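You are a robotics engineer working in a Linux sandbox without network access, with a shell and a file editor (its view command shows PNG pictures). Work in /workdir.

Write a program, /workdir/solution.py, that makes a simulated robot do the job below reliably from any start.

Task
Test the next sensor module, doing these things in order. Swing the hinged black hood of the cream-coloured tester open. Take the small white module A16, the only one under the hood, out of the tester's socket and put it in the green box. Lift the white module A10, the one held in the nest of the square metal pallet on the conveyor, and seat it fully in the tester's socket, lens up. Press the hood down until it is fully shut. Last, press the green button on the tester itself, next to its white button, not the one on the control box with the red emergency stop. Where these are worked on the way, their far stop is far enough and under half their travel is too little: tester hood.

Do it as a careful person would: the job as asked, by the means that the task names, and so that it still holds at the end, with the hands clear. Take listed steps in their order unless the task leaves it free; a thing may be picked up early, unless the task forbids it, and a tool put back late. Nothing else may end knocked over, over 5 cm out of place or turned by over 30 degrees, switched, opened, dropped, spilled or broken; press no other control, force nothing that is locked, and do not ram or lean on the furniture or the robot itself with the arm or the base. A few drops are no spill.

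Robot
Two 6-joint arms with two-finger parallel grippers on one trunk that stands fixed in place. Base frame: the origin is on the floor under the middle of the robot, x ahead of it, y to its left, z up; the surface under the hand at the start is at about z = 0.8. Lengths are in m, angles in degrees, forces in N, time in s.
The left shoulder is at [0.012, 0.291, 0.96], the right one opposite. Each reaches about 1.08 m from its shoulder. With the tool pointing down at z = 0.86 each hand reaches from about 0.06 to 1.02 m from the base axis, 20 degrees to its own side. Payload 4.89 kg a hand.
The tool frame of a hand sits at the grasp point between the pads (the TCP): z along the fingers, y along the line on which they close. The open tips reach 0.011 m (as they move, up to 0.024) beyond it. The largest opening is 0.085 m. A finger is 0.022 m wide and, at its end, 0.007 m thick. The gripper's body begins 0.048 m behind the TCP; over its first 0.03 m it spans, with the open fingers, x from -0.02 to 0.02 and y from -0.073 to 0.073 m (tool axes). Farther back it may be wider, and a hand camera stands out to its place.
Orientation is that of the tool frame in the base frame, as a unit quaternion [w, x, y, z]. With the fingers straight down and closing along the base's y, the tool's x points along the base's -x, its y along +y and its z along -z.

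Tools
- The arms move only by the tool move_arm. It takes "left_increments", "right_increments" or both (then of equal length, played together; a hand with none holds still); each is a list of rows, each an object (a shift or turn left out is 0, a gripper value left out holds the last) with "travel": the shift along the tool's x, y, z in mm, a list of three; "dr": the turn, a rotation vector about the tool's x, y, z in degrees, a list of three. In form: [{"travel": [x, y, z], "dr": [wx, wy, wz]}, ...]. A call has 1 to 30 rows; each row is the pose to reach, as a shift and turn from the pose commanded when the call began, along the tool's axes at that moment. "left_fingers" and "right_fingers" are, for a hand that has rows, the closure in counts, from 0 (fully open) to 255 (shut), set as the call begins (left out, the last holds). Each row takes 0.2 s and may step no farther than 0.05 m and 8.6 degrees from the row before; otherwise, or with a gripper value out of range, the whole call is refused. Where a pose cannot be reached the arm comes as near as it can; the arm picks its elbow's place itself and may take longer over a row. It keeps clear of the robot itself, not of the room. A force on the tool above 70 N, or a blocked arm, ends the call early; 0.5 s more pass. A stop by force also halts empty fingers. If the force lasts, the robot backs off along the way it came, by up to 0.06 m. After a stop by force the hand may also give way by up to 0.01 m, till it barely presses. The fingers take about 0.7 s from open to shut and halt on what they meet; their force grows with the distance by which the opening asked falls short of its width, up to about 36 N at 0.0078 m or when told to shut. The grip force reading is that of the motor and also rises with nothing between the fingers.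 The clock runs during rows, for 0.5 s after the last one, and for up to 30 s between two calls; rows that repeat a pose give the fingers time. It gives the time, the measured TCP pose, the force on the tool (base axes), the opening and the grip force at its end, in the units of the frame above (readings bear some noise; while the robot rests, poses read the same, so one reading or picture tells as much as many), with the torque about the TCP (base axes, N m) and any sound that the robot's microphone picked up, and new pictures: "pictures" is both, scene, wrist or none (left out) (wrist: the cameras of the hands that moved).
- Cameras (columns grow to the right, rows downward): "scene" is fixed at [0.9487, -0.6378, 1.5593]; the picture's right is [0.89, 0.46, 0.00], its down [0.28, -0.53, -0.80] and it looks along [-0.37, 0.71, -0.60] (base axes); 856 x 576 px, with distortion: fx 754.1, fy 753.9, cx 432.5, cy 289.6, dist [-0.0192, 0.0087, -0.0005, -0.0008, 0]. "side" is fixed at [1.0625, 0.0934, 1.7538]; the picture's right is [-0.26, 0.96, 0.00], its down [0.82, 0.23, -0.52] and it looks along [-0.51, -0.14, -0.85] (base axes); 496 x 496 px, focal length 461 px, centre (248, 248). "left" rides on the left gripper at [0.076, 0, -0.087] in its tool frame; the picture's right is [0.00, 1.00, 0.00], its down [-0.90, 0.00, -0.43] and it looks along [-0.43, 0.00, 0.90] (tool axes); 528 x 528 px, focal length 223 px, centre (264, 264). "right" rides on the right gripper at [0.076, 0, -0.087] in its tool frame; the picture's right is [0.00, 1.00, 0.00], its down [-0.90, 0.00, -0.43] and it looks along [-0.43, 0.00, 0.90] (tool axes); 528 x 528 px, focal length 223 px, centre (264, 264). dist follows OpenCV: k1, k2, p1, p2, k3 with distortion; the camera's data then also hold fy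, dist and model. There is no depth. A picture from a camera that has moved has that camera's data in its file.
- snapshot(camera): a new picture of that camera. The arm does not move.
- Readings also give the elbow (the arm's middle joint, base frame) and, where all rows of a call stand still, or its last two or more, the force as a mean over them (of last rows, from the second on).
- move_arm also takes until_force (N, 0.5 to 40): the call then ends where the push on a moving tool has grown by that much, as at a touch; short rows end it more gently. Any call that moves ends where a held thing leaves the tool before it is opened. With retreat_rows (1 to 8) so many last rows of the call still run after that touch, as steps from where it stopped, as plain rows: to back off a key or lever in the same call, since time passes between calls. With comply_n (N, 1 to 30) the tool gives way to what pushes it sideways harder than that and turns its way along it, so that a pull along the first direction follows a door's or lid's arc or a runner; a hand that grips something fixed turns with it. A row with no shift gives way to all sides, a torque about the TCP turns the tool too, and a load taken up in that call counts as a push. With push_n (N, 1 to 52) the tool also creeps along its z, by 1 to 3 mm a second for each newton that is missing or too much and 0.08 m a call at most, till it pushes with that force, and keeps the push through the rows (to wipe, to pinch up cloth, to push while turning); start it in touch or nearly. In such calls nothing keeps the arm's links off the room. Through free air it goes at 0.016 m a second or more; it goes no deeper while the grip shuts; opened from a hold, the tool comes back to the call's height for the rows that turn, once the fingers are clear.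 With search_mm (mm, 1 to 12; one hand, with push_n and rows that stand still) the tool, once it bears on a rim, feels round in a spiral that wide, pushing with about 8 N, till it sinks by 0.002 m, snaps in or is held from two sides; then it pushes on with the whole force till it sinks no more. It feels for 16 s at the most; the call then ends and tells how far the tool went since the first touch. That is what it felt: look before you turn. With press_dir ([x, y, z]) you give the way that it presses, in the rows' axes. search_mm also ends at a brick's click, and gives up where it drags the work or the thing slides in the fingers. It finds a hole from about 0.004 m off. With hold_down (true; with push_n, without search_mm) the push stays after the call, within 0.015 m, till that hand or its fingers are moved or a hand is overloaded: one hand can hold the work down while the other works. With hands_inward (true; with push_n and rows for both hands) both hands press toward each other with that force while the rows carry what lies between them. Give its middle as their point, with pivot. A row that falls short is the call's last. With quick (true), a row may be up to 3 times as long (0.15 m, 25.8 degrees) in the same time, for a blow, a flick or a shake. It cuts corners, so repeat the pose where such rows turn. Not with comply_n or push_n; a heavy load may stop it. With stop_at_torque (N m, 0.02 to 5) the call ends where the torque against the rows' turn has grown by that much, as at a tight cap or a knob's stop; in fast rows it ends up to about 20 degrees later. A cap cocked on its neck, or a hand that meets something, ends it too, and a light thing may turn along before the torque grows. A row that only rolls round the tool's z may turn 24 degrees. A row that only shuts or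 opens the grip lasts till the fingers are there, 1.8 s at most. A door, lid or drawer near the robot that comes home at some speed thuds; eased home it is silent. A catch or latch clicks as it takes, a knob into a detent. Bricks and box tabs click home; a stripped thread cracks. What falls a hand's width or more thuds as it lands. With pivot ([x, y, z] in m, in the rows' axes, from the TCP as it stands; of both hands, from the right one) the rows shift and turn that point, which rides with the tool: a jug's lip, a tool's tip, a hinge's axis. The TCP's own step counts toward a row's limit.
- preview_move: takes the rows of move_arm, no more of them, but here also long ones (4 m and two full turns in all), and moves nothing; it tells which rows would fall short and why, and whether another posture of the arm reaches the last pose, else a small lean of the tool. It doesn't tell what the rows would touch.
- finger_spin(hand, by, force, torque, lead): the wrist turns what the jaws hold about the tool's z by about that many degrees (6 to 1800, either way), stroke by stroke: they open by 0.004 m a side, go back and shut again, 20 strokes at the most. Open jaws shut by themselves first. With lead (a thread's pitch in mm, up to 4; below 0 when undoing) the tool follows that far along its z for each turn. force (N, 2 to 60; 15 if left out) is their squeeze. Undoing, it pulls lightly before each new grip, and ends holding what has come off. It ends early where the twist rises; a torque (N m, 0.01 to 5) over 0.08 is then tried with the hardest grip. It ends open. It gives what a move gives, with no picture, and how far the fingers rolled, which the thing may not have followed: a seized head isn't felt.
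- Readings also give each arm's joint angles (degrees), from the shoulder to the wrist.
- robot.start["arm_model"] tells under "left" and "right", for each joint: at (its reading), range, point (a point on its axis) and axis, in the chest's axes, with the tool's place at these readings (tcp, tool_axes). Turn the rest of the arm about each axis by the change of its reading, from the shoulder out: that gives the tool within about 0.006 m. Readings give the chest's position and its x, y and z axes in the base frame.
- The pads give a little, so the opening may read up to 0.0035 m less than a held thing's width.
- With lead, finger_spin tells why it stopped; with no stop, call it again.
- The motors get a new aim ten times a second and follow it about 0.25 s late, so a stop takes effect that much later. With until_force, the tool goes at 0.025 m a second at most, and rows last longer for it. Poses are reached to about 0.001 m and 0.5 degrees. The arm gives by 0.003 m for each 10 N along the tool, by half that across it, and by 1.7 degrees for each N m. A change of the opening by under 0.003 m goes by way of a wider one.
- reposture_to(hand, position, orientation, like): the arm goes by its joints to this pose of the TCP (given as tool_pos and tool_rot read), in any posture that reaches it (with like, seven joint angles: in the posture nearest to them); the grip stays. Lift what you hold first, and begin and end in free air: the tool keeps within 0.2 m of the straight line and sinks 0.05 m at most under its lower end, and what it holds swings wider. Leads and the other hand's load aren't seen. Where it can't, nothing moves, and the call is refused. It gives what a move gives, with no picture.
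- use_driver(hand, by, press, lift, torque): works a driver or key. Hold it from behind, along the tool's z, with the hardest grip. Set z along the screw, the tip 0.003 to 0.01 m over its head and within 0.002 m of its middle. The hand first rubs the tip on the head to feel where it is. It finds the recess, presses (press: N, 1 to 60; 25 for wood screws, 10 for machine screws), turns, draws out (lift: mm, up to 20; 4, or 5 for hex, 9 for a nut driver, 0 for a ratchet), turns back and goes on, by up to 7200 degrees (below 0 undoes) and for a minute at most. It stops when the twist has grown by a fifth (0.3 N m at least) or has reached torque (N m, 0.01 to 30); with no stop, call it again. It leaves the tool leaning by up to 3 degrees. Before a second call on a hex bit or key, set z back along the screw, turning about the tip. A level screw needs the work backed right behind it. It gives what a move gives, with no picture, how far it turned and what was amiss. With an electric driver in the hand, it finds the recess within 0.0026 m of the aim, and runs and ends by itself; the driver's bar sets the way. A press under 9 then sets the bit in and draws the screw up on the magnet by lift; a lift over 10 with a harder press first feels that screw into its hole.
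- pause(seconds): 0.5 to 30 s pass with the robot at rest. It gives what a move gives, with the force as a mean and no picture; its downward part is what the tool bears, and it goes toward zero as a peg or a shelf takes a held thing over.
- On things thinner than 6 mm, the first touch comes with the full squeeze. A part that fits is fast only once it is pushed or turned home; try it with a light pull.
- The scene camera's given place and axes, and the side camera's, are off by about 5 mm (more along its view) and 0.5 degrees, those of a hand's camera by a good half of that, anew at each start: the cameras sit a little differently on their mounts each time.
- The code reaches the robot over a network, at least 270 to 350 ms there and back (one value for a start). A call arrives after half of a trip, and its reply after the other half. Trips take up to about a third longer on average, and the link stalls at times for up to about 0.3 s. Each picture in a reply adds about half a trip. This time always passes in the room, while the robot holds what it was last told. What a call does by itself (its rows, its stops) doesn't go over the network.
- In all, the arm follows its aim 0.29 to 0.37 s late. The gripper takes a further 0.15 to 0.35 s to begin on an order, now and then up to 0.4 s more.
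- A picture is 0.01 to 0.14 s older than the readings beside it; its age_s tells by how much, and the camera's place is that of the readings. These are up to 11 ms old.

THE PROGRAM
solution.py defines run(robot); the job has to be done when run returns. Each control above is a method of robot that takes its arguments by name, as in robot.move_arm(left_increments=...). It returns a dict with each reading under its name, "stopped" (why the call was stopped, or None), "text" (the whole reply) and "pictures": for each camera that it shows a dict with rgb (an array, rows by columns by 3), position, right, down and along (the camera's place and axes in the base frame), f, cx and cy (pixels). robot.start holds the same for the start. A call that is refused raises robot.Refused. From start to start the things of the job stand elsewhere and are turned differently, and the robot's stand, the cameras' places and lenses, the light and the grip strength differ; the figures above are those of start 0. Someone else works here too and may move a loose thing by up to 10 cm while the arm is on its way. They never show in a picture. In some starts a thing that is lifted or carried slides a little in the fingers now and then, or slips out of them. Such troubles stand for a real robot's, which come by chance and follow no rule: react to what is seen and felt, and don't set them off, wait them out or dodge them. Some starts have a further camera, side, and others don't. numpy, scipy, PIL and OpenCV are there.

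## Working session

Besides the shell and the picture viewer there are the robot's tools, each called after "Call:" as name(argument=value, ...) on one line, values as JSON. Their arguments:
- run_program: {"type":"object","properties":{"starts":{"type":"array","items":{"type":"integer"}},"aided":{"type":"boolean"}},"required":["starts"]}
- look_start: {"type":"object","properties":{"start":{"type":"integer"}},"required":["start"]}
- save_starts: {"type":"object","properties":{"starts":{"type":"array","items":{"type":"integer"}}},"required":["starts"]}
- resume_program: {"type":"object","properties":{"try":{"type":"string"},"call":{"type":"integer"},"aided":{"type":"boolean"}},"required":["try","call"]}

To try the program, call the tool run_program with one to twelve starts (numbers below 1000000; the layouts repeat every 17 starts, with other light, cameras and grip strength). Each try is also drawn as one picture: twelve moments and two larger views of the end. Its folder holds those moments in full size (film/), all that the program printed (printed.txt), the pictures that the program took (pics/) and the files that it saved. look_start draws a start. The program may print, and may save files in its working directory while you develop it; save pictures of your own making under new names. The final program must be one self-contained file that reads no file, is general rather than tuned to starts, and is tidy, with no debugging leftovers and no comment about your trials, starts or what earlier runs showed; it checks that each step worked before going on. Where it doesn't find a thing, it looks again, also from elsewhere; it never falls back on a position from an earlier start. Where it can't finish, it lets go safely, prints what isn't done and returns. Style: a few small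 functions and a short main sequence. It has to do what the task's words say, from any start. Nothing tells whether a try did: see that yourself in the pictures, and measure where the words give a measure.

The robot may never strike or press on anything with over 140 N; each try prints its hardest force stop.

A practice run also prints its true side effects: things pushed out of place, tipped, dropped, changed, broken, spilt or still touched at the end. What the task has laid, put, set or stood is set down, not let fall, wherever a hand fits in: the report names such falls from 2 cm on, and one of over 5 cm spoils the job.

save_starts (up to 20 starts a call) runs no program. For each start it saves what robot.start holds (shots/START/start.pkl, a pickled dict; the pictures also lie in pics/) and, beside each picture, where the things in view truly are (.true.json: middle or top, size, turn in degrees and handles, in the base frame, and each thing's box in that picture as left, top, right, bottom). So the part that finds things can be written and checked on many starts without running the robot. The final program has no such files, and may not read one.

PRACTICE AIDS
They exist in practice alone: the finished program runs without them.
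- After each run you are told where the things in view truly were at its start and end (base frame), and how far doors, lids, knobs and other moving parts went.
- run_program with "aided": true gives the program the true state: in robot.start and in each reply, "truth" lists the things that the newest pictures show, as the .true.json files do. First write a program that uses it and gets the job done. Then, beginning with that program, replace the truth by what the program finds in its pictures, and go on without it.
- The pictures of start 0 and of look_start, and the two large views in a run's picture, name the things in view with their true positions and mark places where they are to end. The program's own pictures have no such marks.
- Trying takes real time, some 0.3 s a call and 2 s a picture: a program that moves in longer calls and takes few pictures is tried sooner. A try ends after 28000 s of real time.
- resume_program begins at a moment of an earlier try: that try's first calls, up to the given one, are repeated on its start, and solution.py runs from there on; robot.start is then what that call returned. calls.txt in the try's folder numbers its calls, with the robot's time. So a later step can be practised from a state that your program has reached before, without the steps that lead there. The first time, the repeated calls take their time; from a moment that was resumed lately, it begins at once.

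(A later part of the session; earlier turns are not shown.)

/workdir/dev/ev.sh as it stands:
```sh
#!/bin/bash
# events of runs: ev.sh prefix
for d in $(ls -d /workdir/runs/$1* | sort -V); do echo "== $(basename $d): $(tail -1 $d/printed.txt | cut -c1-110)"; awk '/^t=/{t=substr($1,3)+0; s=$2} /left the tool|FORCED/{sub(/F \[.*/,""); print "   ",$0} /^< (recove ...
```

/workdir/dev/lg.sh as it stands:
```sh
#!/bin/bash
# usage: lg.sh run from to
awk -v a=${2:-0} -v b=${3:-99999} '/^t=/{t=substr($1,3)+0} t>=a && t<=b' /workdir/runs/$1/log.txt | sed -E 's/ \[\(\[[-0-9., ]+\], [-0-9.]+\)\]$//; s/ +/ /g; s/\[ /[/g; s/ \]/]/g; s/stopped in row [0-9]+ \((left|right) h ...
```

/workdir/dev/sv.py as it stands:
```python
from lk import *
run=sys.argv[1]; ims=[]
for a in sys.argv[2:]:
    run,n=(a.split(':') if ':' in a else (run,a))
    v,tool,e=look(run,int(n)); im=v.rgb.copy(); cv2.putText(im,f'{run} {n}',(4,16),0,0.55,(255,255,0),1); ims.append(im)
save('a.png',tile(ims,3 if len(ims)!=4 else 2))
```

Call:
run_program(starts=[26,27,30,33,34,35,36,37], aided=true)

```text
start 26: the program ran to its end; ended at 981 s after 322 calls; force stops 0; side effects: none; picture: runs/014_start26/film.png
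truly, at the start (base frame, m): tester hood middle [0.618, -0.055, 0.868], turned to -0.0 degrees (shut 0.0, open 105.0); green pass box middle [0.345, 0.027, 0.817], turned -68.0 degrees; sensor module middle [0.839, 0.318, 0.963], turned -90.0 degrees; tester socket top [0.622, -0.055, 0.844], turned -90.0 degrees; test button middle [0.492, -0.105, 0.843], slid to -0.0 (shut 0.0, open 0.003); emergency stop button middle [0.51, -0.322, 0.881], slid to 0.0 (shut 0.0, open 0.007); main switch middle [0.6, -0.322, 0.862], turned to 90.0 degrees (shut 0.0, open 90.0); sensor module middle [0.517, 0.181, 0.819], turned -89.0 degrees; nest switch middle [0.545, -0.2, 0.861], turned to 0.0 degrees (shut 0.0, open 90.0); feed button middle [0.494, -0.255, 0.855], slid to -0.0 (shut 0.0, open 0.003); sensor module middle [0.518, 0.127, 0.819], turned -89.0 degrees; return button middle [0.494, -0.202, 0.855], slid to -0.0 (shut 0.0, open 0.003); sensor module middle [0.571, 0.183, 0.819], turned -89.0 degrees; black module tray middle [0.545, 0.128, 0.807], turned -89.0 degrees; sensor module middle [0.519, 0.073, 0.819], turned -89.0 degrees; trim dial middle [0.5, -0.018, 0.849], turned to 0.0 degrees (shut -90.0, open 90.0)
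truly, at the end (base frame, m): tester hood middle [0.696, -0.055, 0.879], turned to 105.0 degrees (shut 0.0, open 105.0); sensor module middle [0.346, 0.028, 0.815], turned 90.0 degrees; green pass box middle [0.345, 0.027, 0.817], turned -68.0 degrees; sensor module middle [0.241, 0.441, 0.814], turned -20.0 degrees; tester socket top [0.622, -0.055, 0.844], turned -90.0 degrees; test button middle [0.492, -0.105, 0.843], slid to -0.0 (shut 0.0, open 0.003); emergency stop button middle [0.51, -0.322, 0.881], slid to 0.0 (shut 0.0, open 0.007); feed button middle [0.494, -0.255, 0.855], slid to -0.0 (shut 0.0, open 0.003); main switch middle [0.6, -0.322, 0.862], turned to 90.0 degrees (shut 0.0, open 90.0); return button middle [0.494, -0.202, 0.855], slid to -0.0 (shut 0.0, open 0.003); nest switch middle [0.545, -0.2, 0.861], turned to 0.0 degrees (shut 0.0, open 90.0); blue module tray middle [0.54, 0.465, 0.807], turned -93.0 degrees; red reject box middle [0.534, -0.525, 0.817], turned -93.0 degrees; lens sleeve middle [0.502, 0.606, 0.815], turned -90.0 degrees; sensor module middle [0.567, 0.463, 0.819], turned -93.0 degrees; store button middle [0.492, -0.072, 0.843], slid to -0.0 (shut 0.0, open 0.003)
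truly, parts that move: tester hood turns from 0 (shut) to 105 (open) degrees: -0 at the start, -0 to 105 on the way, 105 at the end; test button slides from 0 (shut) to 3 (open) mm: -0 at the start, -0 to -0 on the way, -0 at the end; emergency stop button slides from 0 (shut) to 7 (open) mm: 0 at the start, 0 to 0 on the way, 0 at the end; main switch turns from 0 (shut) to 90 (open) degrees: 90 at the start, 90 to 90 on the way, 90 at the end; nest switch turns from 0 (shut) to 90 (open) degrees: 0 at the start, 0 to 0 on the way, 0 at the end; feed button slides from 0 (shut) to 3 (open) mm: -0 at the start, -0 to -0 on the way, -0 at the end; return button slides from 0 (shut) to 3 (open) mm: -0 at the start, -0 to -0 on the way, -0 at the end; trim dial turns from -90 (shut) to 90 (open) degrees: 0 at the start, 0 to 0 on the way, 0 at the end
Stopped: the arm does not reach its goal. Not done: seat A10, shut the hood, press the green button.

start 27: the program ran to its end; ended at 2486 s after 728 calls; force stops 0; side effects: none; picture: runs/014_start27/film.png
truly, at the start (base frame, m): tester hood middle [0.618, -0.055, 0.868], turned to -0.0 degrees (shut 0.0, open 105.0); green pass box middle [0.391, 0.062, 0.817], turned 150.0 degrees; sensor module middle [0.839, 0.318, 0.963], turned -90.0 degrees; tester socket top [0.622, -0.055, 0.844], turned -90.0 degrees; test button middle [0.492, -0.105, 0.843], slid to -0.0 (shut 0.0, open 0.003); emergency stop button middle [0.51, -0.322, 0.881], slid to 0.0 (shut 0.0, open 0.007); main switch middle [0.6, -0.322, 0.862], turned to 90.0 degrees (shut 0.0, open 90.0); nest switch middle [0.545, -0.2, 0.861], turned to 0.0 degrees (shut 0.0, open 90.0); feed button middle [0.494, -0.255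, 0.855], slid to -0.0 (shut 0.0, open 0.003); return button middle [0.494, -0.202, 0.855], slid to -0.0 (shut 0.0, open 0.003); sensor module middle [0.517, 0.181, 0.819], turned -89.0 degrees; sensor module middle [0.518, 0.127, 0.819], turned -89.0 degrees; trim dial middle [0.5, -0.018, 0.849], turned to 0.0 degrees (shut -90.0, open 90.0); sensor module middle [0.519, 0.073, 0.819], turned -89.0 degrees; store button middle [0.492, -0.072, 0.843], slid to -0.0 (shut 0.0, open 0.003); sensor module middle [0.571, 0.183, 0.819], turned -89.0 degrees
truly, at the end (base frame, m): tester hood middle [0.696, -0.055, 0.879], turned to 105.0 degrees (shut 0.0, open 105.0); sensor module middle [0.389, 0.064, 0.815], turned 1.0 degrees; green pass box middle [0.387, 0.066, 0.817], turned 149.0 degrees; sensor module middle [0.812, 0.34, 0.965], turned -100.0 degrees; tester socket top [0.622, -0.055, 0.844], turned -90.0 degrees; test button middle [0.492, -0.105, 0.843], slid to -0.0 (shut 0.0, open 0.003); emergency stop button middle [0.51, -0.322, 0.881], slid to 0.0 (shut 0.0, open 0.007); worn lens sleeve middle [0.891, 0.334, 0.949], turned -90.0 degrees; nest jaw middle [0.846, 0.287, 0.943], slid to 0.0049 (shut 0.0, open 0.006); workpiece pallet middle [0.871, 0.322, 0.926], turned -90.0 degrees; opener finger middle [0.923, 0.273, 0.99], slid to 0.008 (shut 0.0, open 0.008); feed button middle [0.494, -0.255, 0.855], slid to -0.0 (shut 0.0, open 0.003); main switch middle [0.6, -0.322, 0.862], turned to 90.0 degrees (shut 0.0, open 90.0); pallet stopper middle [0.838, 0.322, 0.881], slid to -0.0 (shut 0.0, open 0.012); return button middle [0.494, -0.202, 0.855], slid to -0.0 (shut 0.0, open 0.003); nest switch middle [0.545, -0.2, 0.861], turned to 0.0 degrees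 (shut 0.0, open 90.0)
truly, parts that move: tester hood turns from 0 (shut) to 105 (open) degrees: -0 at the start, -0 to 105 on the way, 105 at the end; test button slides from 0 (shut) to 3 (open) mm: -0 at the start, -0 to -0 on the way, -0 at the end; emergency stop button slides from 0 (shut) to 7 (open) mm: 0 at the start, 0 to 0 on the way, 0 at the end; main switch turns from 0 (shut) to 90 (open) degrees: 90 at the start, 90 to 90 on the way, 90 at the end; nest switch turns from 0 (shut) to 90 (open) degrees: 0 at the start, 0 to 0 on the way, 0 at the end; feed button slides from 0 (shut) to 3 (open) mm: -0 at the start, -0 to -0 on the way, -0 at the end; return button slides from 0 (shut) to 3 (open) mm: -0 at the start, -0 to -0 on the way, -0 at the end; trim dial turns from -90 (shut) to 90 (open) degrees: 0 at the start, 0 to 0 on the way, 0 at the end
Stopped: the module is lost, or lies where the arm cannot get at it. Not done: seat A10, shut the hood, press the green button.

start 30: the program ran to its end; ended at 567 s after 214 calls; force stops 0; side effects: none; picture: runs/014_start30/film.png
truly, at the start (base frame, m): tester hood middle [0.618, -0.005, 0.868], turned to -0.0 degrees (shut 0.0, open 105.0); green pass box middle [0.378, 0.023, 0.817], turned 92.0 degrees; sensor module middle [0.839, 0.368, 0.963], turned -90.0 degrees; tester socket top [0.622, -0.005, 0.844], turned -90.0 degrees; test button middle [0.492, -0.055, 0.843], slid to -0.0 (shut 0.0, open 0.003); emergency stop button middle [0.51, -0.272, 0.881], slid to 0.0 (shut 0.0, open 0.007); nest switch middle [0.545, -0.15, 0.861], turned to 0.0 degrees (shut 0.0, open 90.0); return button middle [0.494, -0.152, 0.855], slid to -0.0 (shut 0.0,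 open 0.003); feed button middle [0.494, -0.205, 0.855], slid to -0.0 (shut 0.0, open 0.003); main switch middle [0.6, -0.272, 0.862], turned to 90.0 degrees (shut 0.0, open 90.0); sensor module middle [0.518, 0.177, 0.819], turned -88.0 degrees; sensor module middle [0.517, 0.231, 0.819], turned -88.0 degrees; trim dial middle [0.5, 0.032, 0.849], turned to 0.0 degrees (shut -90.0, open 90.0); sensor module middle [0.519, 0.123, 0.819], turned -88.0 degrees; store button middle [0.492, -0.022, 0.843], slid to -0.0 (shut 0.0, open 0.003); black module tray middle [0.545, 0.178, 0.807], turned -88.0 degrees
truly, at the end (base frame, m): tester hood middle [0.618, -0.005, 0.868], turned to -0.0 degrees (shut 0.0, open 105.0); sensor module middle [0.379, 0.023, 0.818], turned -90.0 degrees; green pass box middle [0.378, 0.023, 0.817], turned 92.0 degrees; sensor module middle [0.623, -0.006, 0.858], turned -90.0 degrees; tester socket top [0.622, -0.005, 0.844], turned -90.0 degrees; test button middle [0.492, -0.055, 0.843], slid to -0.0 (shut 0.0, open 0.003); emergency stop button middle [0.51, -0.272, 0.881], slid to 0.0 (shut 0.0, open 0.007); feed button middle [0.494, -0.205, 0.855], slid to -0.0 (shut 0.0, open 0.003); main switch middle [0.6, -0.272, 0.862], turned to 90.0 degrees (shut 0.0, open 90.0); return button middle [0.494, -0.152, 0.855], slid to -0.0 (shut 0.0, open 0.003); nest switch middle [0.545, -0.15, 0.861], turned to 0.0 degrees (shut 0.0, open 90.0); sensor module middle [0.517, 0.231, 0.819], turned -88.0 degrees; sensor module middle [0.518, 0.177, 0.819], turned -88.0 degrees; red reject box middle [0.534, -0.475, 0.817], turned -93.0 degrees; sensor module middle [0.571, 0.233, 0.819], turned -88.0 degrees; black module tray middle [0.545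, 0.178, 0.807], turned -88.0 degrees
truly, parts that move: tester hood turns from 0 (shut) to 105 (open) degrees: -0 at the start, -0 to 105 on the way, -0 at the end; test button slides from 0 (shut) to 3 (open) mm: -0 at the start, -0 to 3 on the way, -0 at the end; emergency stop button slides from 0 (shut) to 7 (open) mm: 0 at the start, 0 to 0 on the way, 0 at the end; nest switch turns from 0 (shut) to 90 (open) degrees: 0 at the start, 0 to 0 on the way, 0 at the end; return button slides from 0 (shut) to 3 (open) mm: -0 at the start, -0 to -0 on the way, -0 at the end; feed button slides from 0 (shut) to 3 (open) mm: -0 at the start, -0 to -0 on the way, -0 at the end; main switch turns from 0 (shut) to 90 (open) degrees: 90 at the start, 90 to 90 on the way, 90 at the end; trim dial turns from -90 (shut) to 90 (open) degrees: 0 at the start, 0 to 0 on the way, 0 at the end
The job is done.

start 33: the program ran to its end; ended at 595 s after 211 calls; force stops 0; side effects: none; picture: runs/014_start33/film.png
truly, at the start (base frame, m): tester hood middle [0.618, -0.055, 0.868], turned to -0.0 degrees (shut 0.0, open 105.0); green pass box middle [0.345, -0.067, 0.817], turned 67.0 degrees; sensor module middle [0.839, 0.318, 0.963], turned -90.0 degrees; tester socket top [0.622, -0.055, 0.844], turned -90.0 degrees; test button middle [0.492, -0.105, 0.843], slid to -0.0 (shut 0.0, open 0.003); emergency stop button middle [0.51, -0.322, 0.881], slid to 0.0 (shut 0.0, open 0.007); main switch middle [0.6, -0.322, 0.862], turned to 90.0 degrees (shut 0.0, open 90.0); feed button middle [0.494, -0.255, 0.855], slid to -0.0 (shut 0.0, open 0.003); nest switch middle [0.545, -0.2, 0.861], turned to 0.0 degrees (shut 0.0, open 90.0);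 return button middle [0.494, -0.202, 0.855], slid to -0.0 (shut 0.0, open 0.003); sensor module middle [0.517, 0.181, 0.819], turned -89.0 degrees; sensor module middle [0.518, 0.127, 0.819], turned -89.0 degrees; store button middle [0.492, -0.072, 0.843], slid to -0.0 (shut 0.0, open 0.003); trim dial middle [0.5, -0.018, 0.849], turned to 0.0 degrees (shut -90.0, open 90.0); sensor module middle [0.519, 0.073, 0.819], turned -89.0 degrees; red reject box middle [0.534, -0.525, 0.817], turned -93.0 degrees
truly, at the end (base frame, m): tester hood middle [0.696, -0.055, 0.879], turned to 105.0 degrees (shut 0.0, open 105.0); sensor module middle [0.341, -0.068, 0.818], turned -1.0 degrees; green pass box middle [0.345, -0.067, 0.817], turned 67.0 degrees; sensor module middle [0.803, 0.328, 0.966], turned -49.0 degrees; tester socket top [0.622, -0.055, 0.844], turned -90.0 degrees; test button middle [0.492, -0.105, 0.843], slid to -0.0 (shut 0.0, open 0.003); emergency stop button middle [0.51, -0.322, 0.881], slid to 0.0 (shut 0.0, open 0.007); worn lens sleeve middle [0.891, 0.334, 0.949], turned -90.0 degrees; nest jaw middle [0.846, 0.287, 0.943], slid to 0.0051 (shut 0.0, open 0.006); opener finger middle [0.924, 0.273, 0.99], slid to 0.0079 (shut 0.0, open 0.008); workpiece pallet middle [0.871, 0.322, 0.926], turned -90.0 degrees; feed button middle [0.494, -0.255, 0.855], slid to -0.0 (shut 0.0, open 0.003); main switch middle [0.6, -0.322, 0.862], turned to 90.0 degrees (shut 0.0, open 90.0); pallet stopper middle [0.838, 0.322, 0.881], slid to -0.0 (shut 0.0, open 0.012); return button middle [0.494, -0.202, 0.855], slid to -0.0 (shut 0.0, open 0.003); nest switch middle [0.545, -0.2, 0.861], turned to 0.0 degrees (shut 0.0, open 90.0)
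truly, parts that move: tester hood turns from 0 (shut) to 105 (open) degrees: -0 at the start, -0 to 105 on the way, 105 at the end; test button slides from 0 (shut) to 3 (open) mm: -0 at the start, -0 to -0 on the way, -0 at the end; emergency stop button slides from 0 (shut) to 7 (open) mm: 0 at the start, 0 to 0 on the way, 0 at the end; main switch turns from 0 (shut) to 90 (open) degrees: 90 at the start, 90 to 90 on the way, 90 at the end; feed button slides from 0 (shut) to 3 (open) mm: -0 at the start, -0 to -0 on the way, -0 at the end; nest switch turns from 0 (shut) to 90 (open) degrees: 0 at the start, 0 to 0 on the way, 0 at the end; return button slides from 0 (shut) to 3 (open) mm: -0 at the start, -0 to -0 on the way, -0 at the end; store button slides from 0 (shut) to 3 (open) mm: -0 at the start, -0 to -0 on the way, -0 at the end
Stopped: the module is lost, or lies where the arm cannot get at it. Not done: seat A10, shut the hood, press the green button.

start 34: the program ran to its end; ended at 578 s after 182 calls; force stops 0; side effects: module was dropped, not set down; picture: runs/014_start34/film.png
truly, at the start (base frame, m): tester hood middle [0.668, -0.105, 0.868], turned to -0.0 degrees (shut 0.0, open 105.0); green pass box middle [0.39, -0.015, 0.817], turned -10.0 degrees; sensor module middle [0.889, 0.268, 0.963], turned -90.0 degrees; tester socket top [0.672, -0.105, 0.844], turned -90.0 degrees; test button middle [0.542, -0.155, 0.843], slid to -0.0 (shut 0.0, open 0.003); emergency stop button middle [0.56, -0.372, 0.881], slid to 0.0 (shut 0.0, open 0.007); feed button middle [0.544, -0.305, 0.855], slid to -0.0 (shut 0.0, open 0.003); return button middle [0.544, -0.252, 0.855], slid to -0.0 (shut 0.0, open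 0.003); nest switch middle [0.595, -0.25, 0.861], turned to 0.0 degrees (shut 0.0, open 90.0); main switch middle [0.65, -0.372, 0.862], turned to 90.0 degrees (shut 0.0, open 90.0); sensor module middle [0.567, 0.131, 0.819], turned -88.0 degrees; sensor module middle [0.568, 0.077, 0.819], turned -88.0 degrees; store button middle [0.542, -0.122, 0.843], slid to -0.0 (shut 0.0, open 0.003); sensor module middle [0.569, 0.023, 0.819], turned -88.0 degrees; sensor module middle [0.621, 0.133, 0.819], turned -88.0 degrees; black module tray middle [0.595, 0.078, 0.807], turned -88.0 degrees
truly, at the end (base frame, m): tester hood middle [0.746, -0.105, 0.879], turned to 105.0 degrees (shut 0.0, open 105.0); green pass box middle [0.39, -0.015, 0.817], turned -10.0 degrees; sensor module middle [0.747, 0.4, 0.862], turned -59.0 degrees; tester socket top [0.672, -0.105, 0.844], turned -90.0 degrees; test button middle [0.542, -0.155, 0.843], slid to -0.0 (shut 0.0, open 0.003); worn lens sleeve middle [0.941, 0.284, 0.949], turned -90.0 degrees; opener finger middle [0.973, 0.224, 0.99], slid to 0.008 (shut 0.0, open 0.008); nest jaw middle [0.896, 0.237, 0.943], slid to 0.0049 (shut 0.0, open 0.006); emergency stop button middle [0.56, -0.372, 0.881], slid to 0.0 (shut 0.0, open 0.007); workpiece pallet middle [0.92, 0.272, 0.926], turned -90.0 degrees; feed button middle [0.544, -0.305, 0.855], slid to -0.0 (shut 0.0, open 0.003); main switch middle [0.65, -0.372, 0.862], turned to 90.0 degrees (shut 0.0, open 90.0); pallet stopper middle [0.888, 0.272, 0.881], slid to -0.0 (shut 0.0, open 0.012); return button middle [0.544, -0.252, 0.855], slid to -0.0 (shut 0.0, open 0.003); nest switch middle [0.595, -0.25, 0.861], turned to 0.0 degrees (shut 0.0, open 90.0);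 red reject box middle [0.584, -0.575, 0.817], turned -93.0 degrees
truly, parts that move: tester hood turns from 0 (shut) to 105 (open) degrees: -0 at the start, -0 to 105 on the way, 105 at the end; test button slides from 0 (shut) to 3 (open) mm: -0 at the start, -0 to -0 on the way, -0 at the end; emergency stop button slides from 0 (shut) to 7 (open) mm: 0 at the start, 0 to 0 on the way, 0 at the end; feed button slides from 0 (shut) to 3 (open) mm: -0 at the start, -0 to -0 on the way, -0 at the end; return button slides from 0 (shut) to 3 (open) mm: -0 at the start, -0 to -0 on the way, -0 at the end; nest switch turns from 0 (shut) to 90 (open) degrees: 0 at the start, 0 to 0 on the way, 0 at the end; main switch turns from 0 (shut) to 90 (open) degrees: 90 at the start, 90 to 90 on the way, 90 at the end; store button slides from 0 (shut) to 3 (open) mm: -0 at the start, -0 to -0 on the way, -0 at the end
Stopped: the module is lost, or lies where the arm cannot get at it. Not done: seat A10, shut the hood, press the green button.

start 35: the program ran to its end; ended at 746 s after 265 calls; force stops 0; side effects: none; picture: runs/014_start35/film.png
truly, at the start (base frame, m): tester hood middle [0.618, -0.055, 0.868], turned to -0.0 degrees (shut 0.0, open 105.0); green pass box middle [0.295, -0.025, 0.817], turned -168.0 degrees; sensor module middle [0.839, 0.318, 0.963], turned -90.0 degrees; tester socket top [0.622, -0.055, 0.844], turned -90.0 degrees; test button middle [0.492, -0.105, 0.843], slid to -0.0 (shut 0.0, open 0.003); emergency stop button middle [0.51, -0.322, 0.881], slid to 0.0 (shut 0.0, open 0.007); main switch middle [0.6, -0.322, 0.862], turned to 90.0 degrees (shut 0.0, open 90.0); feed button middle [0.494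, -0.255, 0.855], slid to -0.0 (shut 0.0, open 0.003); nest switch middle [0.545, -0.2, 0.861], turned to 0.0 degrees (shut 0.0, open 90.0); trim dial middle [0.5, -0.018, 0.849], turned to 0.0 degrees (shut -90.0, open 90.0); return button middle [0.494, -0.202, 0.855], slid to -0.0 (shut 0.0, open 0.003); sensor module middle [0.518, 0.127, 0.819], turned -89.0 degrees; sensor module middle [0.519, 0.073, 0.819], turned -89.0 degrees; sensor module middle [0.517, 0.181, 0.819], turned -89.0 degrees; store button middle [0.492, -0.072, 0.843], slid to -0.0 (shut 0.0, open 0.003); black module tray middle [0.545, 0.128, 0.807], turned -89.0 degrees
truly, at the end (base frame, m): tester hood middle [0.618, -0.055, 0.868], turned to -0.0 degrees (shut 0.0, open 105.0); sensor module middle [0.296, -0.026, 0.818], turned -90.0 degrees; green pass box middle [0.295, -0.025, 0.817], turned -168.0 degrees; sensor module middle [0.622, -0.054, 0.858], turned -91.0 degrees; tester socket top [0.622, -0.055, 0.844], turned -90.0 degrees; test button middle [0.492, -0.105, 0.843], slid to -0.0 (shut 0.0, open 0.003); emergency stop button middle [0.51, -0.322, 0.881], slid to 0.0 (shut 0.0, open 0.007); feed button middle [0.494, -0.255, 0.855], slid to -0.0 (shut 0.0, open 0.003); main switch middle [0.6, -0.322, 0.862], turned to 90.0 degrees (shut 0.0, open 90.0); return button middle [0.494, -0.202, 0.855], slid to -0.0 (shut 0.0, open 0.003); nest switch middle [0.545, -0.2, 0.861], turned to 0.0 degrees (shut 0.0, open 90.0); sensor module middle [0.517, 0.181, 0.819], turned -89.0 degrees; sensor module middle [0.518, 0.127, 0.819], turned -89.0 degrees; red reject box middle [0.534, -0.525, 0.817], turned -93.0 degrees; sensor module middle [0.571, 0.183, 0.819], turned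 -89.0 degrees; black module tray middle [0.545, 0.128, 0.807], turned -89.0 degrees
truly, parts that move: tester hood turns from 0 (shut) to 105 (open) degrees: -0 at the start, -0 to 105 on the way, -0 at the end; test button slides from 0 (shut) to 3 (open) mm: -0 at the start, -0 to 2.4 on the way, -0 at the end; emergency stop button slides from 0 (shut) to 7 (open) mm: 0 at the start, 0 to 0 on the way, 0 at the end; main switch turns from 0 (shut) to 90 (open) degrees: 90 at the start, 90 to 90 on the way, 90 at the end; feed button slides from 0 (shut) to 3 (open) mm: -0 at the start, -0 to -0 on the way, -0 at the end; nest switch turns from 0 (shut) to 90 (open) degrees: 0 at the start, 0 to 0 on the way, 0 at the end; trim dial turns from -90 (shut) to 90 (open) degrees: 0 at the start, 0 to 0 on the way, 0 at the end; return button slides from 0 (shut) to 3 (open) mm: -0 at the start, -0 to -0 on the way, -0 at the end
The job is done.

start 36: the program ran to its end; ended at 431 s after 117 calls; force stops 0; side effects: pass box was pushed out of place; picture: runs/014_start36/film.png
truly, at the start (base frame, m): tester hood middle [0.618, -0.055, 0.868], turned to -0.0 degrees (shut 0.0, open 105.0); green pass box middle [0.234, 0.016, 0.817], turned -20.0 degrees; sensor module middle [0.839, 0.318, 0.963], turned -90.0 degrees; tester socket top [0.622, -0.055, 0.844], turned -90.0 degrees; test button middle [0.492, -0.105, 0.843], slid to -0.0 (shut 0.0, open 0.003); emergency stop button middle [0.51, -0.322, 0.881], slid to 0.0 (shut 0.0, open 0.007); feed button middle [0.494, -0.255, 0.855], slid to -0.0 (shut 0.0, open 0.003); nest switch middle [0.545, -0.2, 0.861], turned to 0.0 degrees (shut 0.0, open 90.0); return button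 middle [0.494, -0.202, 0.855], slid to -0.0 (shut 0.0, open 0.003); main switch middle [0.6, -0.322, 0.862], turned to 90.0 degrees (shut 0.0, open 90.0); sensor module middle [0.517, 0.181, 0.819], turned -88.0 degrees; sensor module middle [0.518, 0.127, 0.819], turned -88.0 degrees; store button middle [0.492, -0.072, 0.843], slid to -0.0 (shut 0.0, open 0.003); sensor module middle [0.571, 0.183, 0.819], turned -88.0 degrees; sensor module middle [0.519, 0.073, 0.819], turned -88.0 degrees; black module tray middle [0.545, 0.128, 0.807], turned -88.0 degrees
truly, at the end (base frame, m): tester hood middle [0.696, -0.055, 0.879], turned to 105.0 degrees (shut 0.0, open 105.0); sensor module middle [0.33, -0.003, 0.811], turned -81.0 degrees; green pass box middle [0.263, -0.05, 0.817], turned -12.0 degrees; sensor module middle [0.839, 0.318, 0.963], turned -90.0 degrees; tester socket top [0.622, -0.055, 0.844], turned -90.0 degrees; test button middle [0.492, -0.105, 0.843], slid to -0.0 (shut 0.0, open 0.003); trim dial middle [0.5, -0.018, 0.849], turned to 0.0 degrees (shut -90.0, open 90.0); store button middle [0.492, -0.072, 0.843], slid to -0.0 (shut 0.0, open 0.003); sensor module middle [0.519, 0.073, 0.819], turned -88.0 degrees; nest switch middle [0.545, -0.2, 0.861], turned to 0.0 degrees (shut 0.0, open 90.0); black module tray middle [0.545, 0.128, 0.807], turned -88.0 degrees; sensor module middle [0.518, 0.127, 0.819], turned -88.0 degrees; sensor module middle [0.571, 0.183, 0.819], turned -88.0 degrees; return button middle [0.494, -0.202, 0.855], slid to -0.0 (shut 0.0, open 0.003); sensor module middle [0.517, 0.181, 0.819], turned -88.0 degrees; feed button middle [0.494, -0.255, 0.855], slid to -0.0 (shut 0.0, open 0.003)
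truly, parts that move: tester hood turns from 0 (shut) to 105 (open) degrees: -0 at the start, -0 to 105 on the way, 105 at the end; test button slides from 0 (shut) to 3 (open) mm: -0 at the start, -0 to -0 on the way, -0 at the end; emergency stop button slides from 0 (shut) to 7 (open) mm: 0 at the start, 0 to 0 on the way, 0 at the end; feed button slides from 0 (shut) to 3 (open) mm: -0 at the start, -0 to -0 on the way, -0 at the end; nest switch turns from 0 (shut) to 90 (open) degrees: 0 at the start, 0 to 0 on the way, 0 at the end; return button slides from 0 (shut) to 3 (open) mm: -0 at the start, -0 to -0 on the way, -0 at the end; main switch turns from 0 (shut) to 90 (open) degrees: 90 at the start, 90 to 90 on the way, 90 at the end; store button slides from 0 (shut) to 3 (open) mm: -0 at the start, -0 to -0 on the way, -0 at the end
Stopped: the module is lost, or lies where the arm cannot get at it. Not done: put A16 in the green box, seat A10, shut the hood, press the green button.

start 37: the program ran to its end; ended at 700 s after 295 calls; force stops 0; side effects: none; picture: runs/014_start37/film.png
truly, at the start (base frame, m): tester hood middle [0.618, -0.005, 0.868], turned to -0.0 degrees (shut 0.0, open 105.0); green pass box middle [0.28, 0.079, 0.817], turned -143.0 degrees; sensor module middle [0.839, 0.368, 0.963], turned -90.0 degrees; tester socket top [0.622, -0.005, 0.844], turned -90.0 degrees; test button middle [0.492, -0.055, 0.843], slid to -0.0 (shut 0.0, open 0.003); nest switch middle [0.545, -0.15, 0.861], turned to 0.0 degrees (shut 0.0, open 90.0); emergency stop button middle [0.51, -0.272, 0.881], slid to 0.0 (shut 0.0, open 0.007); return button middle [0.494, -0.152, 0.855], slid to -0.0 (shut 0.0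, open 0.003); main switch middle [0.6, -0.272, 0.862], turned to 90.0 degrees (shut 0.0, open 90.0); feed button middle [0.494, -0.205, 0.855], slid to -0.0 (shut 0.0, open 0.003); sensor module middle [0.517, 0.231, 0.819], turned -89.0 degrees; sensor module middle [0.518, 0.177, 0.819], turned -89.0 degrees; store button middle [0.492, -0.022, 0.843], slid to -0.0 (shut 0.0, open 0.003); sensor module middle [0.519, 0.123, 0.819], turned -89.0 degrees; trim dial middle [0.5, 0.032, 0.849], turned to 0.0 degrees (shut -90.0, open 90.0); sensor module middle [0.571, 0.233, 0.819], turned -89.0 degrees
truly, at the end (base frame, m): tester hood middle [0.618, -0.005, 0.868], turned to -0.0 degrees (shut 0.0, open 105.0); sensor module middle [0.279, 0.078, 0.818], turned -90.0 degrees; green pass box middle [0.28, 0.079, 0.817], turned -143.0 degrees; sensor module middle [0.622, -0.005, 0.858], turned -91.0 degrees; tester socket top [0.622, -0.005, 0.844], turned -90.0 degrees; test button middle [0.492, -0.055, 0.843], slid to -0.0 (shut 0.0, open 0.003); emergency stop button middle [0.51, -0.272, 0.881], slid to 0.0 (shut 0.0, open 0.007); feed button middle [0.494, -0.205, 0.855], slid to -0.0 (shut 0.0, open 0.003); main switch middle [0.6, -0.272, 0.862], turned to 90.0 degrees (shut 0.0, open 90.0); return button middle [0.494, -0.152, 0.855], slid to -0.0 (shut 0.0, open 0.003); nest switch middle [0.545, -0.15, 0.861], turned to 0.0 degrees (shut 0.0, open 90.0); sensor module middle [0.517, 0.231, 0.819], turned -89.0 degrees; sensor module middle [0.518, 0.177, 0.819], turned -89.0 degrees; red reject box middle [0.534, -0.475, 0.817], turned -93.0 degrees; sensor module middle [0.571, 0.233, 0.819], turned -89.0 degrees; black module tray middle [0.545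, 0.178, 0.807], turned -89.0 degrees
truly, parts that move: tester hood turns from 0 (shut) to 105 (open) degrees: -0 at the start, -0 to 105 on the way, -0 at the end; test button slides from 0 (shut) to 3 (open) mm: -0 at the start, -0 to 2.4 on the way, -0 at the end; nest switch turns from 0 (shut) to 90 (open) degrees: 0 at the start, 0 to 0 on the way, 0 at the end; emergency stop button slides from 0 (shut) to 7 (open) mm: 0 at the start, 0 to 0 on the way, 0 at the end; return button slides from 0 (shut) to 3 (open) mm: -0 at the start, -0 to -0 on the way, -0 at the end; main switch turns from 0 (shut) to 90 (open) degrees: 90 at the start, 90 to 90 on the way, 90 at the end; feed button slides from 0 (shut) to 3 (open) mm: -0 at the start, -0 to -0 on the way, -0 at the end; store button slides from 0 (shut) to 3 (open) mm: -0 at the start, -0 to -0 on the way, -0 at the end
The job is done.
```

```bash
cd /workdir/dev; ./ev.sh 014 22
```

```text
== 014_start26: Stopped: the arm does not reach its goal. Not done: seat A10, shut the hood, press the green button.
 t=73.5 r [ 0.4018 -0.0255 0.875 ] err [160. -30.9 11.6] [-0. -0.1 -0.2] 
 96 r < recover [ 0.6207 -0.0598 0.8542] yaw -68.0 tilt 110.4 head -70 score 0.55
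 FORCED DROP [ 0.424 -0.038 0.882]
 165.9 r < recover [ 0.4221 -0.0633 0.8111] yaw -149.6 tilt 91.0 head 30 score 0.64
 197.8 r < close_on False
 235.6 r < inspect raised Lost('the module is not to be seen')
 235.6 r < pick raised Lost('the module is not to be seen')
 273.9 r < recover [ 0.3471 -0.1219 0.8101] yaw -147.7 tilt 91.4 head 32 score 0.66
 FORCED DROP [0.809 0.331 1.014]
 495.8 l < inspect raised Lost('the module is not to be seen')
 544.9 l < inspect raised Lost('the module is not to be seen')
 561.5 l < recover [0.8178 0.3563 0.9573] yaw 115.2 tilt 65.5 head -177 score 0.50
 581.9 l < close_on False
 611.6 l < close_on False
 658.1 l < close_on False
 710.2 l < set_straight [0.31315455 0.46016134 0.82149159]
 750.4 l < close_on False
 802.6 l < set_straight [0.31253963 0.46603247 0.80994868]
 851.5 l < set_straight [0.29477504 0.46490262 0.82070307]
 FORCED DROP [0.312 0.319 0.879]
 929.4 l < recover [0.3126 0.2858 0.8178] yaw 80.5 tilt 118.1 head 74 score 0.49
 t=963.4 l [0.3122 0.4646 0.879 ] err [ 0.6 -0.6 0.7] [ 0.3 -13.4 -0.4] 
== 014_start27: Stopped: the module is lost, or lies where the arm cannot get at it. Not done: seat A10, shut the hood, press 
 FORCED DROP [ 0.401 -0.007 0.876]
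 105.4 r < recover [ 0.4261 -0.0037 0.8112] yaw 2.0 tilt 134.9 head 90 score 0.55
 137.2 r < close_on False
 165.8 r < close_on False
 193.7 r < close_on False
 222.8 r < close_on False
 252.6 r < close_on False
 288.9 r < close_on False
 317.2 r < close_on False
 346.7 r < close_on False
 420.1 r < recover [ 0.4425 -0.0392 0.8122] yaw 61.5 tilt 89.9 head 61 score 0.67
 445.4 r < close_on False
 FORCED DROP [0.798 0.337 1.014]
 682.5 l < inspect raised Lost('the module is not to be seen')
 731 l < inspect raised Lost('the module is not to be seen')
 792.2 l < inspect raised Lost('the module is not to be seen')
 792.2 l < inspect raised Lost('the module is not to be seen')
 822.9 l < recover [0.8123 0.341 0.9631] yaw -8.4 tilt 71.8 head -179 score 0.52
 843.5 l < close_on False
 880.5 l < inspect raised Lost('the module is not to be seen')
 880.5 l < pick raised Lost('the module is not to be seen')
 951.3 l < recover [0.8017 0.3392 0.9576] yaw -4.5 tilt 111.4 head 2 score 0.47
== 014_start30: The job is done.
 FORCED DROP [ 0.607 -0.006 0.889]
 102.8 r < recover [ 0.5817 -0.0029 0.8542] yaw -20.1 tilt 2.3 head -20 score 0.61
 FORCED DROP [0.822 0.375 1.014]
 296.4 l < recover [0.8049 0.379 0.9669] yaw 3.1 tilt 45.2 head -5 score 0.53
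 318.7 l < close_on False
 348.9 l < close_on False
 380.1 l < close_on False
 433 l < set_straight [0.30243619 0.51816532 0.8097808 ]
== 014_start33: Stopped: the module is lost, or lies where the arm cannot get at it. Not done: seat A10, shut the hood, press 
 FORCED DROP [ 0.525 -0.056 0.888]
 93.6 r < recover [ 0.5066 -0.0541 0.8534] yaw 31.7 tilt 2.1 head 32 score 0.58
 143.7 r < close_on False
 FORCED DROP [0.821 0.325 1.014]
 300.5 l < recover [0.8057 0.3287 0.9663] yaw 3.5 tilt 40.2 head 4 score 0.52
 320.1 l < close_on False
 345.7 l < close_on False
 375.8 l < close_on False
 t=405.3 l [0.8044 0.324 1.0073] err [ 0.2 -0.8 0.4] [0.1 0. 0.1] 
 405.3 l < pick raised Lost('the fingers have lost their hold')
 492.8 l < inspect raised Lost('the module is not to be seen')
 538.7 l < inspect raised Lost('the module is not to be seen')
 584.6 l < inspect raised Lost('the module is not to be seen')
 584.6 l < recover raised Unfinished('the module is lost, or lies where the arm cannot get at it')
== 014_start34: Stopped: the module is lost, or lies where the arm cannot get at it. Not done: seat A10, shut the hood, press 
 FORCED DROP [ 0.478 -0.087 0.881]
 92.9 r < recover [ 0.4464 -0.0698 0.8132] yaw -13.3 tilt 2.3 head -13 score 0.58
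 FORCED DROP [0.801 0.367 1.014]
 327.6 l < inspect raised Lost('the module is not to be seen')
 377.3 l < inspect raised Lost('the module is not to be seen')
 427.5 l < inspect raised Lost('the module is not to be seen')
 472.2 l < inspect raised Lost('the module is not to be seen')
 519.6 l < inspect raised Lost('the module is not to be seen')
 568.1 l < inspect raised Lost('the module is not to be seen')
 568.1 l < recover raised Unfinished('the module is lost, or lies where the arm cannot get at it')
== 014_start35: The job is done.
 FORCED DROP [ 0.547 -0.054 0.888]
 98.8 r < recover [ 0.547 -0.0548 0.8542] yaw 7.0 tilt 7.4 head 7 score 0.60
 131.5 r < close_on False
 168.6 r < inspect raised Lost('the module is not to be seen')
 168.6 r < pick raised Lost('the module is not to be seen')
 203.7 r < recover [ 0.5294 -0.0796 0.855 ] yaw 10.4 tilt 2.3 head 10 score 0.58
 FORCED DROP [0.318 0.434 0.879]
 367.8 l < recover [0.3216 0.4348 0.8132] yaw -0.4 tilt 0.0 head -0 score 0.67
 397.8 l < carry_to_tester False
 t=399.4 l [0.316 0.2485 0.81 ] err [-0.9 -0.1 70.5] [-0.1 -0.2 -0.2] 
 419.8 l < recover [0.3152 0.2487 0.8134] yaw -0.0 tilt 1.5 head -0 score 0.67
 FORCED DROP [ 0.431 -0.04 0.894]
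 479.3 l < recover [ 0.4492 -0.0476 0.812 ] yaw -11.6 tilt 1.3 head -12 score 0.63
 496.8 l < close_on False
 521.6 l < close_on False
 566.7 l < close_on False
 595.9 l < close_on False
 626.1 l < close_on False
== 014_start36: Stopped: the module is lost, or lies where the arm cannot get at it. Not done: put A16 in the green box, seat 
 FORCED DROP [ 0.314 -0.001 0.876]
 152.8 r < inspect raised Lost('the module is not to be seen')
 210.2 r < inspect raised Lost('the module is not to be seen')
 263.2 r < inspect raised Lost('the module is not to be seen')
 312.5 r < inspect raised Lost('the module is not to be seen')
 369.3 r < inspect raised Lost('the module is not to be seen')
 419.8 r < inspect raised Lost('the module is not to be seen')
 419.8 r < recover raised Unfinished('the module is lost, or lies where the arm cannot get at it')
== 014_start37: The job is done.
 FORCED DROP [ 0.484 -0.005 0.887]
 100.8 r < recover [ 4.477e-01 -8.000e-04 8.135e-01] yaw -0.7 tilt 4.5 head -1 score 0.59
 FORCED DROP [0.644 0.514 0.95 ]
 252.7 l < recover [0.6371 0.515 0.8126] yaw 2.1 tilt 3.8 head 2 score 0.61
 FORCED DROP [0.315 0.393 0.88 ]
 315 l < recover [0.3128 0.387 0.8123] yaw 1.4 tilt 2.2 head 1 score 0.59
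 440.2 l < set_straight [0.31776064 0.51682599 0.81605413]
 t=557.7 l [0.3155 0.516 0.8798] err [ 100. -506.4 14.7] [ 0.1 -0.1 -0.4] 
 557.7 l < set_straight raised Lost('the fingers have lost their hold')
 584.4 l < recover [ 0.5421 -0.0018 0.8543] yaw -3.7 tilt 3.4 head -4 score 0.54
```

```bash
cd /workdir/dev; cat > lg2.sh <<'E'
#!/bin/bash
# compact log: lg2.sh run from to
awk -v a=${2:-0} -v b=${3:-99999} '/^t=/{t=substr($1,3)+0} t>=a && t<=b' /workdir/runs/$1/log.txt | python3 -c "
import sys,re
last=None; seen=None
for l in sys.stdin:
    l=re.sub(r' +',' ',l.strip()).replace('[ ','[').replace(' ]',']')
    m=re.match(r't=([\d.]+) (\w) (\[.*?\]) err (\[.*?\]) (\[.*?\]) F (\[.*?\]) w (\S+)(.*)',l)
    if m:
        w=round(float(m[7])*1000,1); ev=m[8].strip()
        if ev or (last and abs(w-last)>2 and w<80): print(m[1],m[3],'e',m[4],'w',w,re.sub(r'stopped in row \d+ \(\w+ hand\):','',ev)[:40])
        last=w
    elif l.startswith('LOOK'):
        t=re.findall(r'\], (\[[-\d., ]+\], [-\d.]+, \d+)\)',l)
        if t!=seen: print('LOOK',l.split()[1],t); seen=t
    elif l.startswith('<') and not l.startswith('< is_') or 'DROP' in l or l.startswith('LOAD') or ('${4:-}' and l.startswith('FIT')): print(l[:100])
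"
E
chmod +x lg2.sh; ./lg2.sh 014_start30 240 440; echo ======; ./lg2.sh 014_start33 255 430
```

```text
LOOK 27 ['[0.805, 0.379, 0.967], -85.0, 42']
LOOK 28 []
LOOK 29 ['[0.379, 0.023, 0.818], -90.0, 0']
LOOK 32 ['[0.805, 0.379, 0.967], -85.0, 42']
< inspect [0.8049 0.379 0.9669] yaw 3.1 tilt 45.2 head -5 score 0.53
< recover [0.8049 0.379 0.9669] yaw 3.1 tilt 45.2 head -5 score 0.53
311.4 [0.8049 0.379 1.0048] e [-0. -1.5 -1.] w 49.0 
314.8 [0.8049 0.379 0.9748] e [0.1 1.3 16.2] w 49.0  TOUCH
< close_on False
< inspect [0.8052 0.3787 0.9664] yaw 3.5 tilt 43.7 head 4 score 0.51
339.9 [0.8073 0.3788 1.0045] e [1.9 -0.2 -0.6] w 41.8 
345.1 [0.8073 0.3788 0.9745] e [0.3 0.5 17.4] w 41.8  TOUCH
< close_on False
< inspect [0.8052 0.3788 0.9666] yaw 4.2 tilt 44.0 head 4 score 0.52
372.7 [0.8073 0.3789 1.005] e [-1. -1.5 0.] w 41.7 
376.3 [0.8073 0.3789 0.975] e [1.4 -0.6 17.2] w 41.7  TOUCH
< close_on False
< inspect [0.8056 0.3792 0.9667] yaw 3.5 tilt 42.7 head 4 score 0.50
400.8 [0.8049 0.3739 1.026] e [-1.2 1.1 0.5] w 33.2 
410.9 [0.8049 0.3736 0.9958] e [-1.6 1.2 2.2] w 13.1 
< close_on True
LOOK 40 ['[0.804, 0.38, 0.967], -78.0, 43']
LOAD [-1. -0.1 -0.] [-9.6 0.1 31.3]
< pick None
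425.9 [0.3163 0.5163 0.81] e [0.1 1.6 29.4] w 12.3  TOUCH
428.1 [0.3164 0.5179 0.8394] e [-0.1 0.1 0.1] w 22.1 
< put_down [0.30243619 0.51816532 0.8097808]
< set_straight [0.30243619 0.51816532 0.8097808]
LOOK 41 ['[0.295, 0.523, 0.814], -74.0, 0']
< inspect [0.2956 0.5224 0.8129] yaw 16.4 tilt 0.4 head 16 score 0.66
======
266.8 [0.8372 0.317 0.9752] e [-0.3 -0.2 0.5] w 33.9 
< close_on True
LOOK 27 ['[0.839, 0.317, 0.963], -91.0, 0']
LOAD [-1. 0. -0.] [-1.8 -0. 13.7]
< pick None
FORCED DROP [0.821 0.325 1.014]
272.5 [0.7755 0.3826 1.014] e [-0.3 -0. 0.3] w 60.1 
275.2 [0.7755 0.3826 1.014] e [-0. -0. -0.1] w 0.3 
< carry_to_tester raised Lost('forced')
LOOK 28 ['[0.805, 0.329, 0.968], -87.0, 39']
< inspect [0.8057 0.3287 0.9663] yaw 3.5 tilt 40.2 head 4 score 0.52
< recover [0.8057 0.3287 0.9663] yaw 3.5 tilt 40.2 head 4 score 0.52
314.5 [0.8057 0.3281 1.0052] e [0.4 0. 0.1] w 47.0 
316.4 [0.8057 0.3281 0.9752] e [-0.5 0.7 16.6] w 47.0  TOUCH
< close_on False
< inspect [0.805 0.3287 0.9669] yaw 2.1 tilt 41.2 head 2 score 0.52
340.2 [0.8072 0.3288 1.005] e [0. -0.5 -0.6] w 41.6 
342.0 [0.8072 0.3288 0.975] e [0.2 0.1 16.9] w 41.6  TOUCH
< close_on False
< inspect [0.8059 0.3287 0.966] yaw 1.8 tilt 40.6 head 2 score 0.51
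368.7 [0.8081 0.3288 1.0042] e [-0.8 0.3 -0.2] w 41.3 
372.1 [0.8081 0.3288 0.9742] e [1.2 -0.7 17.9] w 41.9  TOUCH
< close_on False
< inspect [0.8056 0.3289 0.9662] yaw 1.7 tilt 41.6 head 2 score 0.52
396.6 [0.8048 0.3235 1.0255] e [-0.3 0.6 -0.2] w 33.4 
403.0 [0.8044 0.324 0.9953] e [0. 0.3 2.7] w 13.2 
< close_on True
LOOK 37 ['[0.804, 0.329, 0.967], -75.0, 42']
LOAD [-1. -0. -0.] [1.4 -0. 31.8]
405.3 [0.8044 0.324 1.0073] e [0.2 -0.8 0.4] w 0.0  the held thing left the tool
< pick raised Lost('the fingers have lost their hold')
LOOK 38 ['[0.803, 0.328, 0.966], -49.0, 42']
```

```bash
cd /workdir/dev; ./lg.sh 014_start36 60 100 400 | sed -E 's/err \[([^]]*)\] \[[^]]*\]/e [\1]/' | cut -c1-170; grep LOOK ../runs/014_start36/log.txt | sed -E 's/ +/ /g' | sed -n '5,11p' | awk '{print $2, $(NF-3), $(NF-2), $(NF-1), $NF}'
```

```text
t=60.2 r [0.6226 -0.0546 0.9022] e [-0.6 -1.3 -1.] F [0.1, 0.2, -0.4] w 0.0462 
t=61.8 r [0.6226 -0.0546 0.9022] e [-0.1 -0.4 -0.2] F [0.7, 0.4, -0.3] w 0.0462 
t=64.5 r [0.6226 -0.0546 0.8722] e [-0. 0.7 -0.] F [0.4, -0.2, -0.5] w 0.0462 
t=66.6 r [0.6226 -0.0539 0.8722] e [0. 0. 0.2] F [-0.1, 0.5, 0.8] w 0.0344 
< close_on True
 LOOK 7 [([-0.3, -0.1, 14.4], [0.623, -0.054, 0.858], -91.0, 1)]
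 LOAD [-1. 0. -0.] [-0.6 -0. 15.4]
t=69.0 r [0.6226 -0.0539 0.8842] e [-0.4 -0.8 0.2] F [-0.2, -0.3, 0.7] w 0.0344 
< pick None
t=72.6 r [0.403 -0.023 0.8756] e [0.6 -0. -0.2] F [0.0, -0.3, -0.5] w 0.0344 
t=74.5 r [0.3135 -0.0013 0.8756] e [-0.1 1.6 0.3] F [0.6, 0.0, -0.2] w 0.0343 
FORCED DROP [0.314 -0.001 0.876]
t=76.3 r [0.2331 0.0182 0.8756] e [-0.2 -0.3 0.1] F [0.5, 0.2, -0.2] w 0.06 
t=78.9 r [0.2331 0.0182 0.8756] e [-0.1 -0.3 0.1] F [-0.6, -0.3, 0.0] w 0.0003 
> recover
t=82.5 r [0.403 -0.023 0.999] e [-0.8 -0.7 0.8] F [-0.6, -2.0, 0.1] w 0.0851 
 LOOK 8 [([72.5, 19.7, 188.8], [0.33, -0.003, 0.811], -81.0, 90)]
 FIT ['MODULE'] [0.2004 -0.0813 0.812] yaw -4.5 tilt 91 score 0.43 from [0.217 -0.086 0.812]
 FIT ['MODULE'] [0.2054 0.0548 0.812] yaw -47.5 tilt 99 score 0.12 from [0.204 0.059 0.812]
 FIT ['MODULE'] [0.2696 -0.1196 0.812] yaw 78.7 tilt 97 score 0.49 from [0.262 -0.101 0.812]
 FIT ['MODULE'] [0.2194 0.0091 0.812] yaw -166.0 tilt 86 score 0.35 from [0.204 0.024 0.812]
> is_missed
< is_missed True
> is_missed
< is_missed True
> is_missed
< is_missed True
t=97.4 r [0.6226 -0.0555 0.999] e [2. 0.1 -0.4] F [0.1, 0.1, -0.4] w 0.0851 
 LOOK 9 []
 FIT ['MODULE'] [0.6153 -0.0596 0.853] yaw 177.3 tilt 157 score 0.41 from [0.618 -0.055 0.853]
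 FIT ['MODULE'] [0.5085 -0.0777 0.853] yaw 0.4 tilt 97 score 0.37 from [0.527 -0.074 0.853]
 FIT ['MODULE'] [0.6162 -0.0602 0.857] yaw 176.3 tilt 155 score 0.42 from [0.623 -0.055 0.857]
> is_missed
< is_missed True
> is_missed
< is_missed True
> is_missed
< is_missed False
4 [([0.234, 0.016, 0.817], -20.0)]
5 [([0.234, 0.016, 0.817], -20.0)]
6 [([0.234, 0.016, 0.817], -20.0)]
7 [([0.234, 0.016, 0.817], -20.0)]
8 [([0.263, -0.05, 0.817], -12.0)]
9 [([0.263, -0.05, 0.817], -12.0)]
10 [([0.263, -0.05, 0.817], -12.0)]
```

```bash
cd /workdir/dev; ls ../runs/014_start36/film; sed -n 24,40p ../runs/014_start36/calls.txt; python3 sv.py 014_start36 5 8 014_start30:32 014_start33:29 014_start33:38 014_start34:30
```

```text
00_0s.png
01_21s.png
02_44s.png
03_64s.png
04_97s.png
05_132s.png
06_165s.png
07_207s.png
08_260s.png
09_309s.png
10_369s.png
11_431s.png
24 60.2 s move_arm
25 61.8 s move_arm
26 64.5 s move_arm
27 66.6 s move_arm
28 66.9 s snapshot
29 69.0 s move_arm
30 72.6 s move_arm
31 74.5 s move_arm
32 76.3 s move_arm
33 78.9 s move_arm
34 82.5 s move_arm
35 82.8 s snapshot
36 97.4 s move_arm
37 97.8 s snapshot
38 108.8 s move_arm
39 118.1 s move_arm
40 118.4 s snapshot
```

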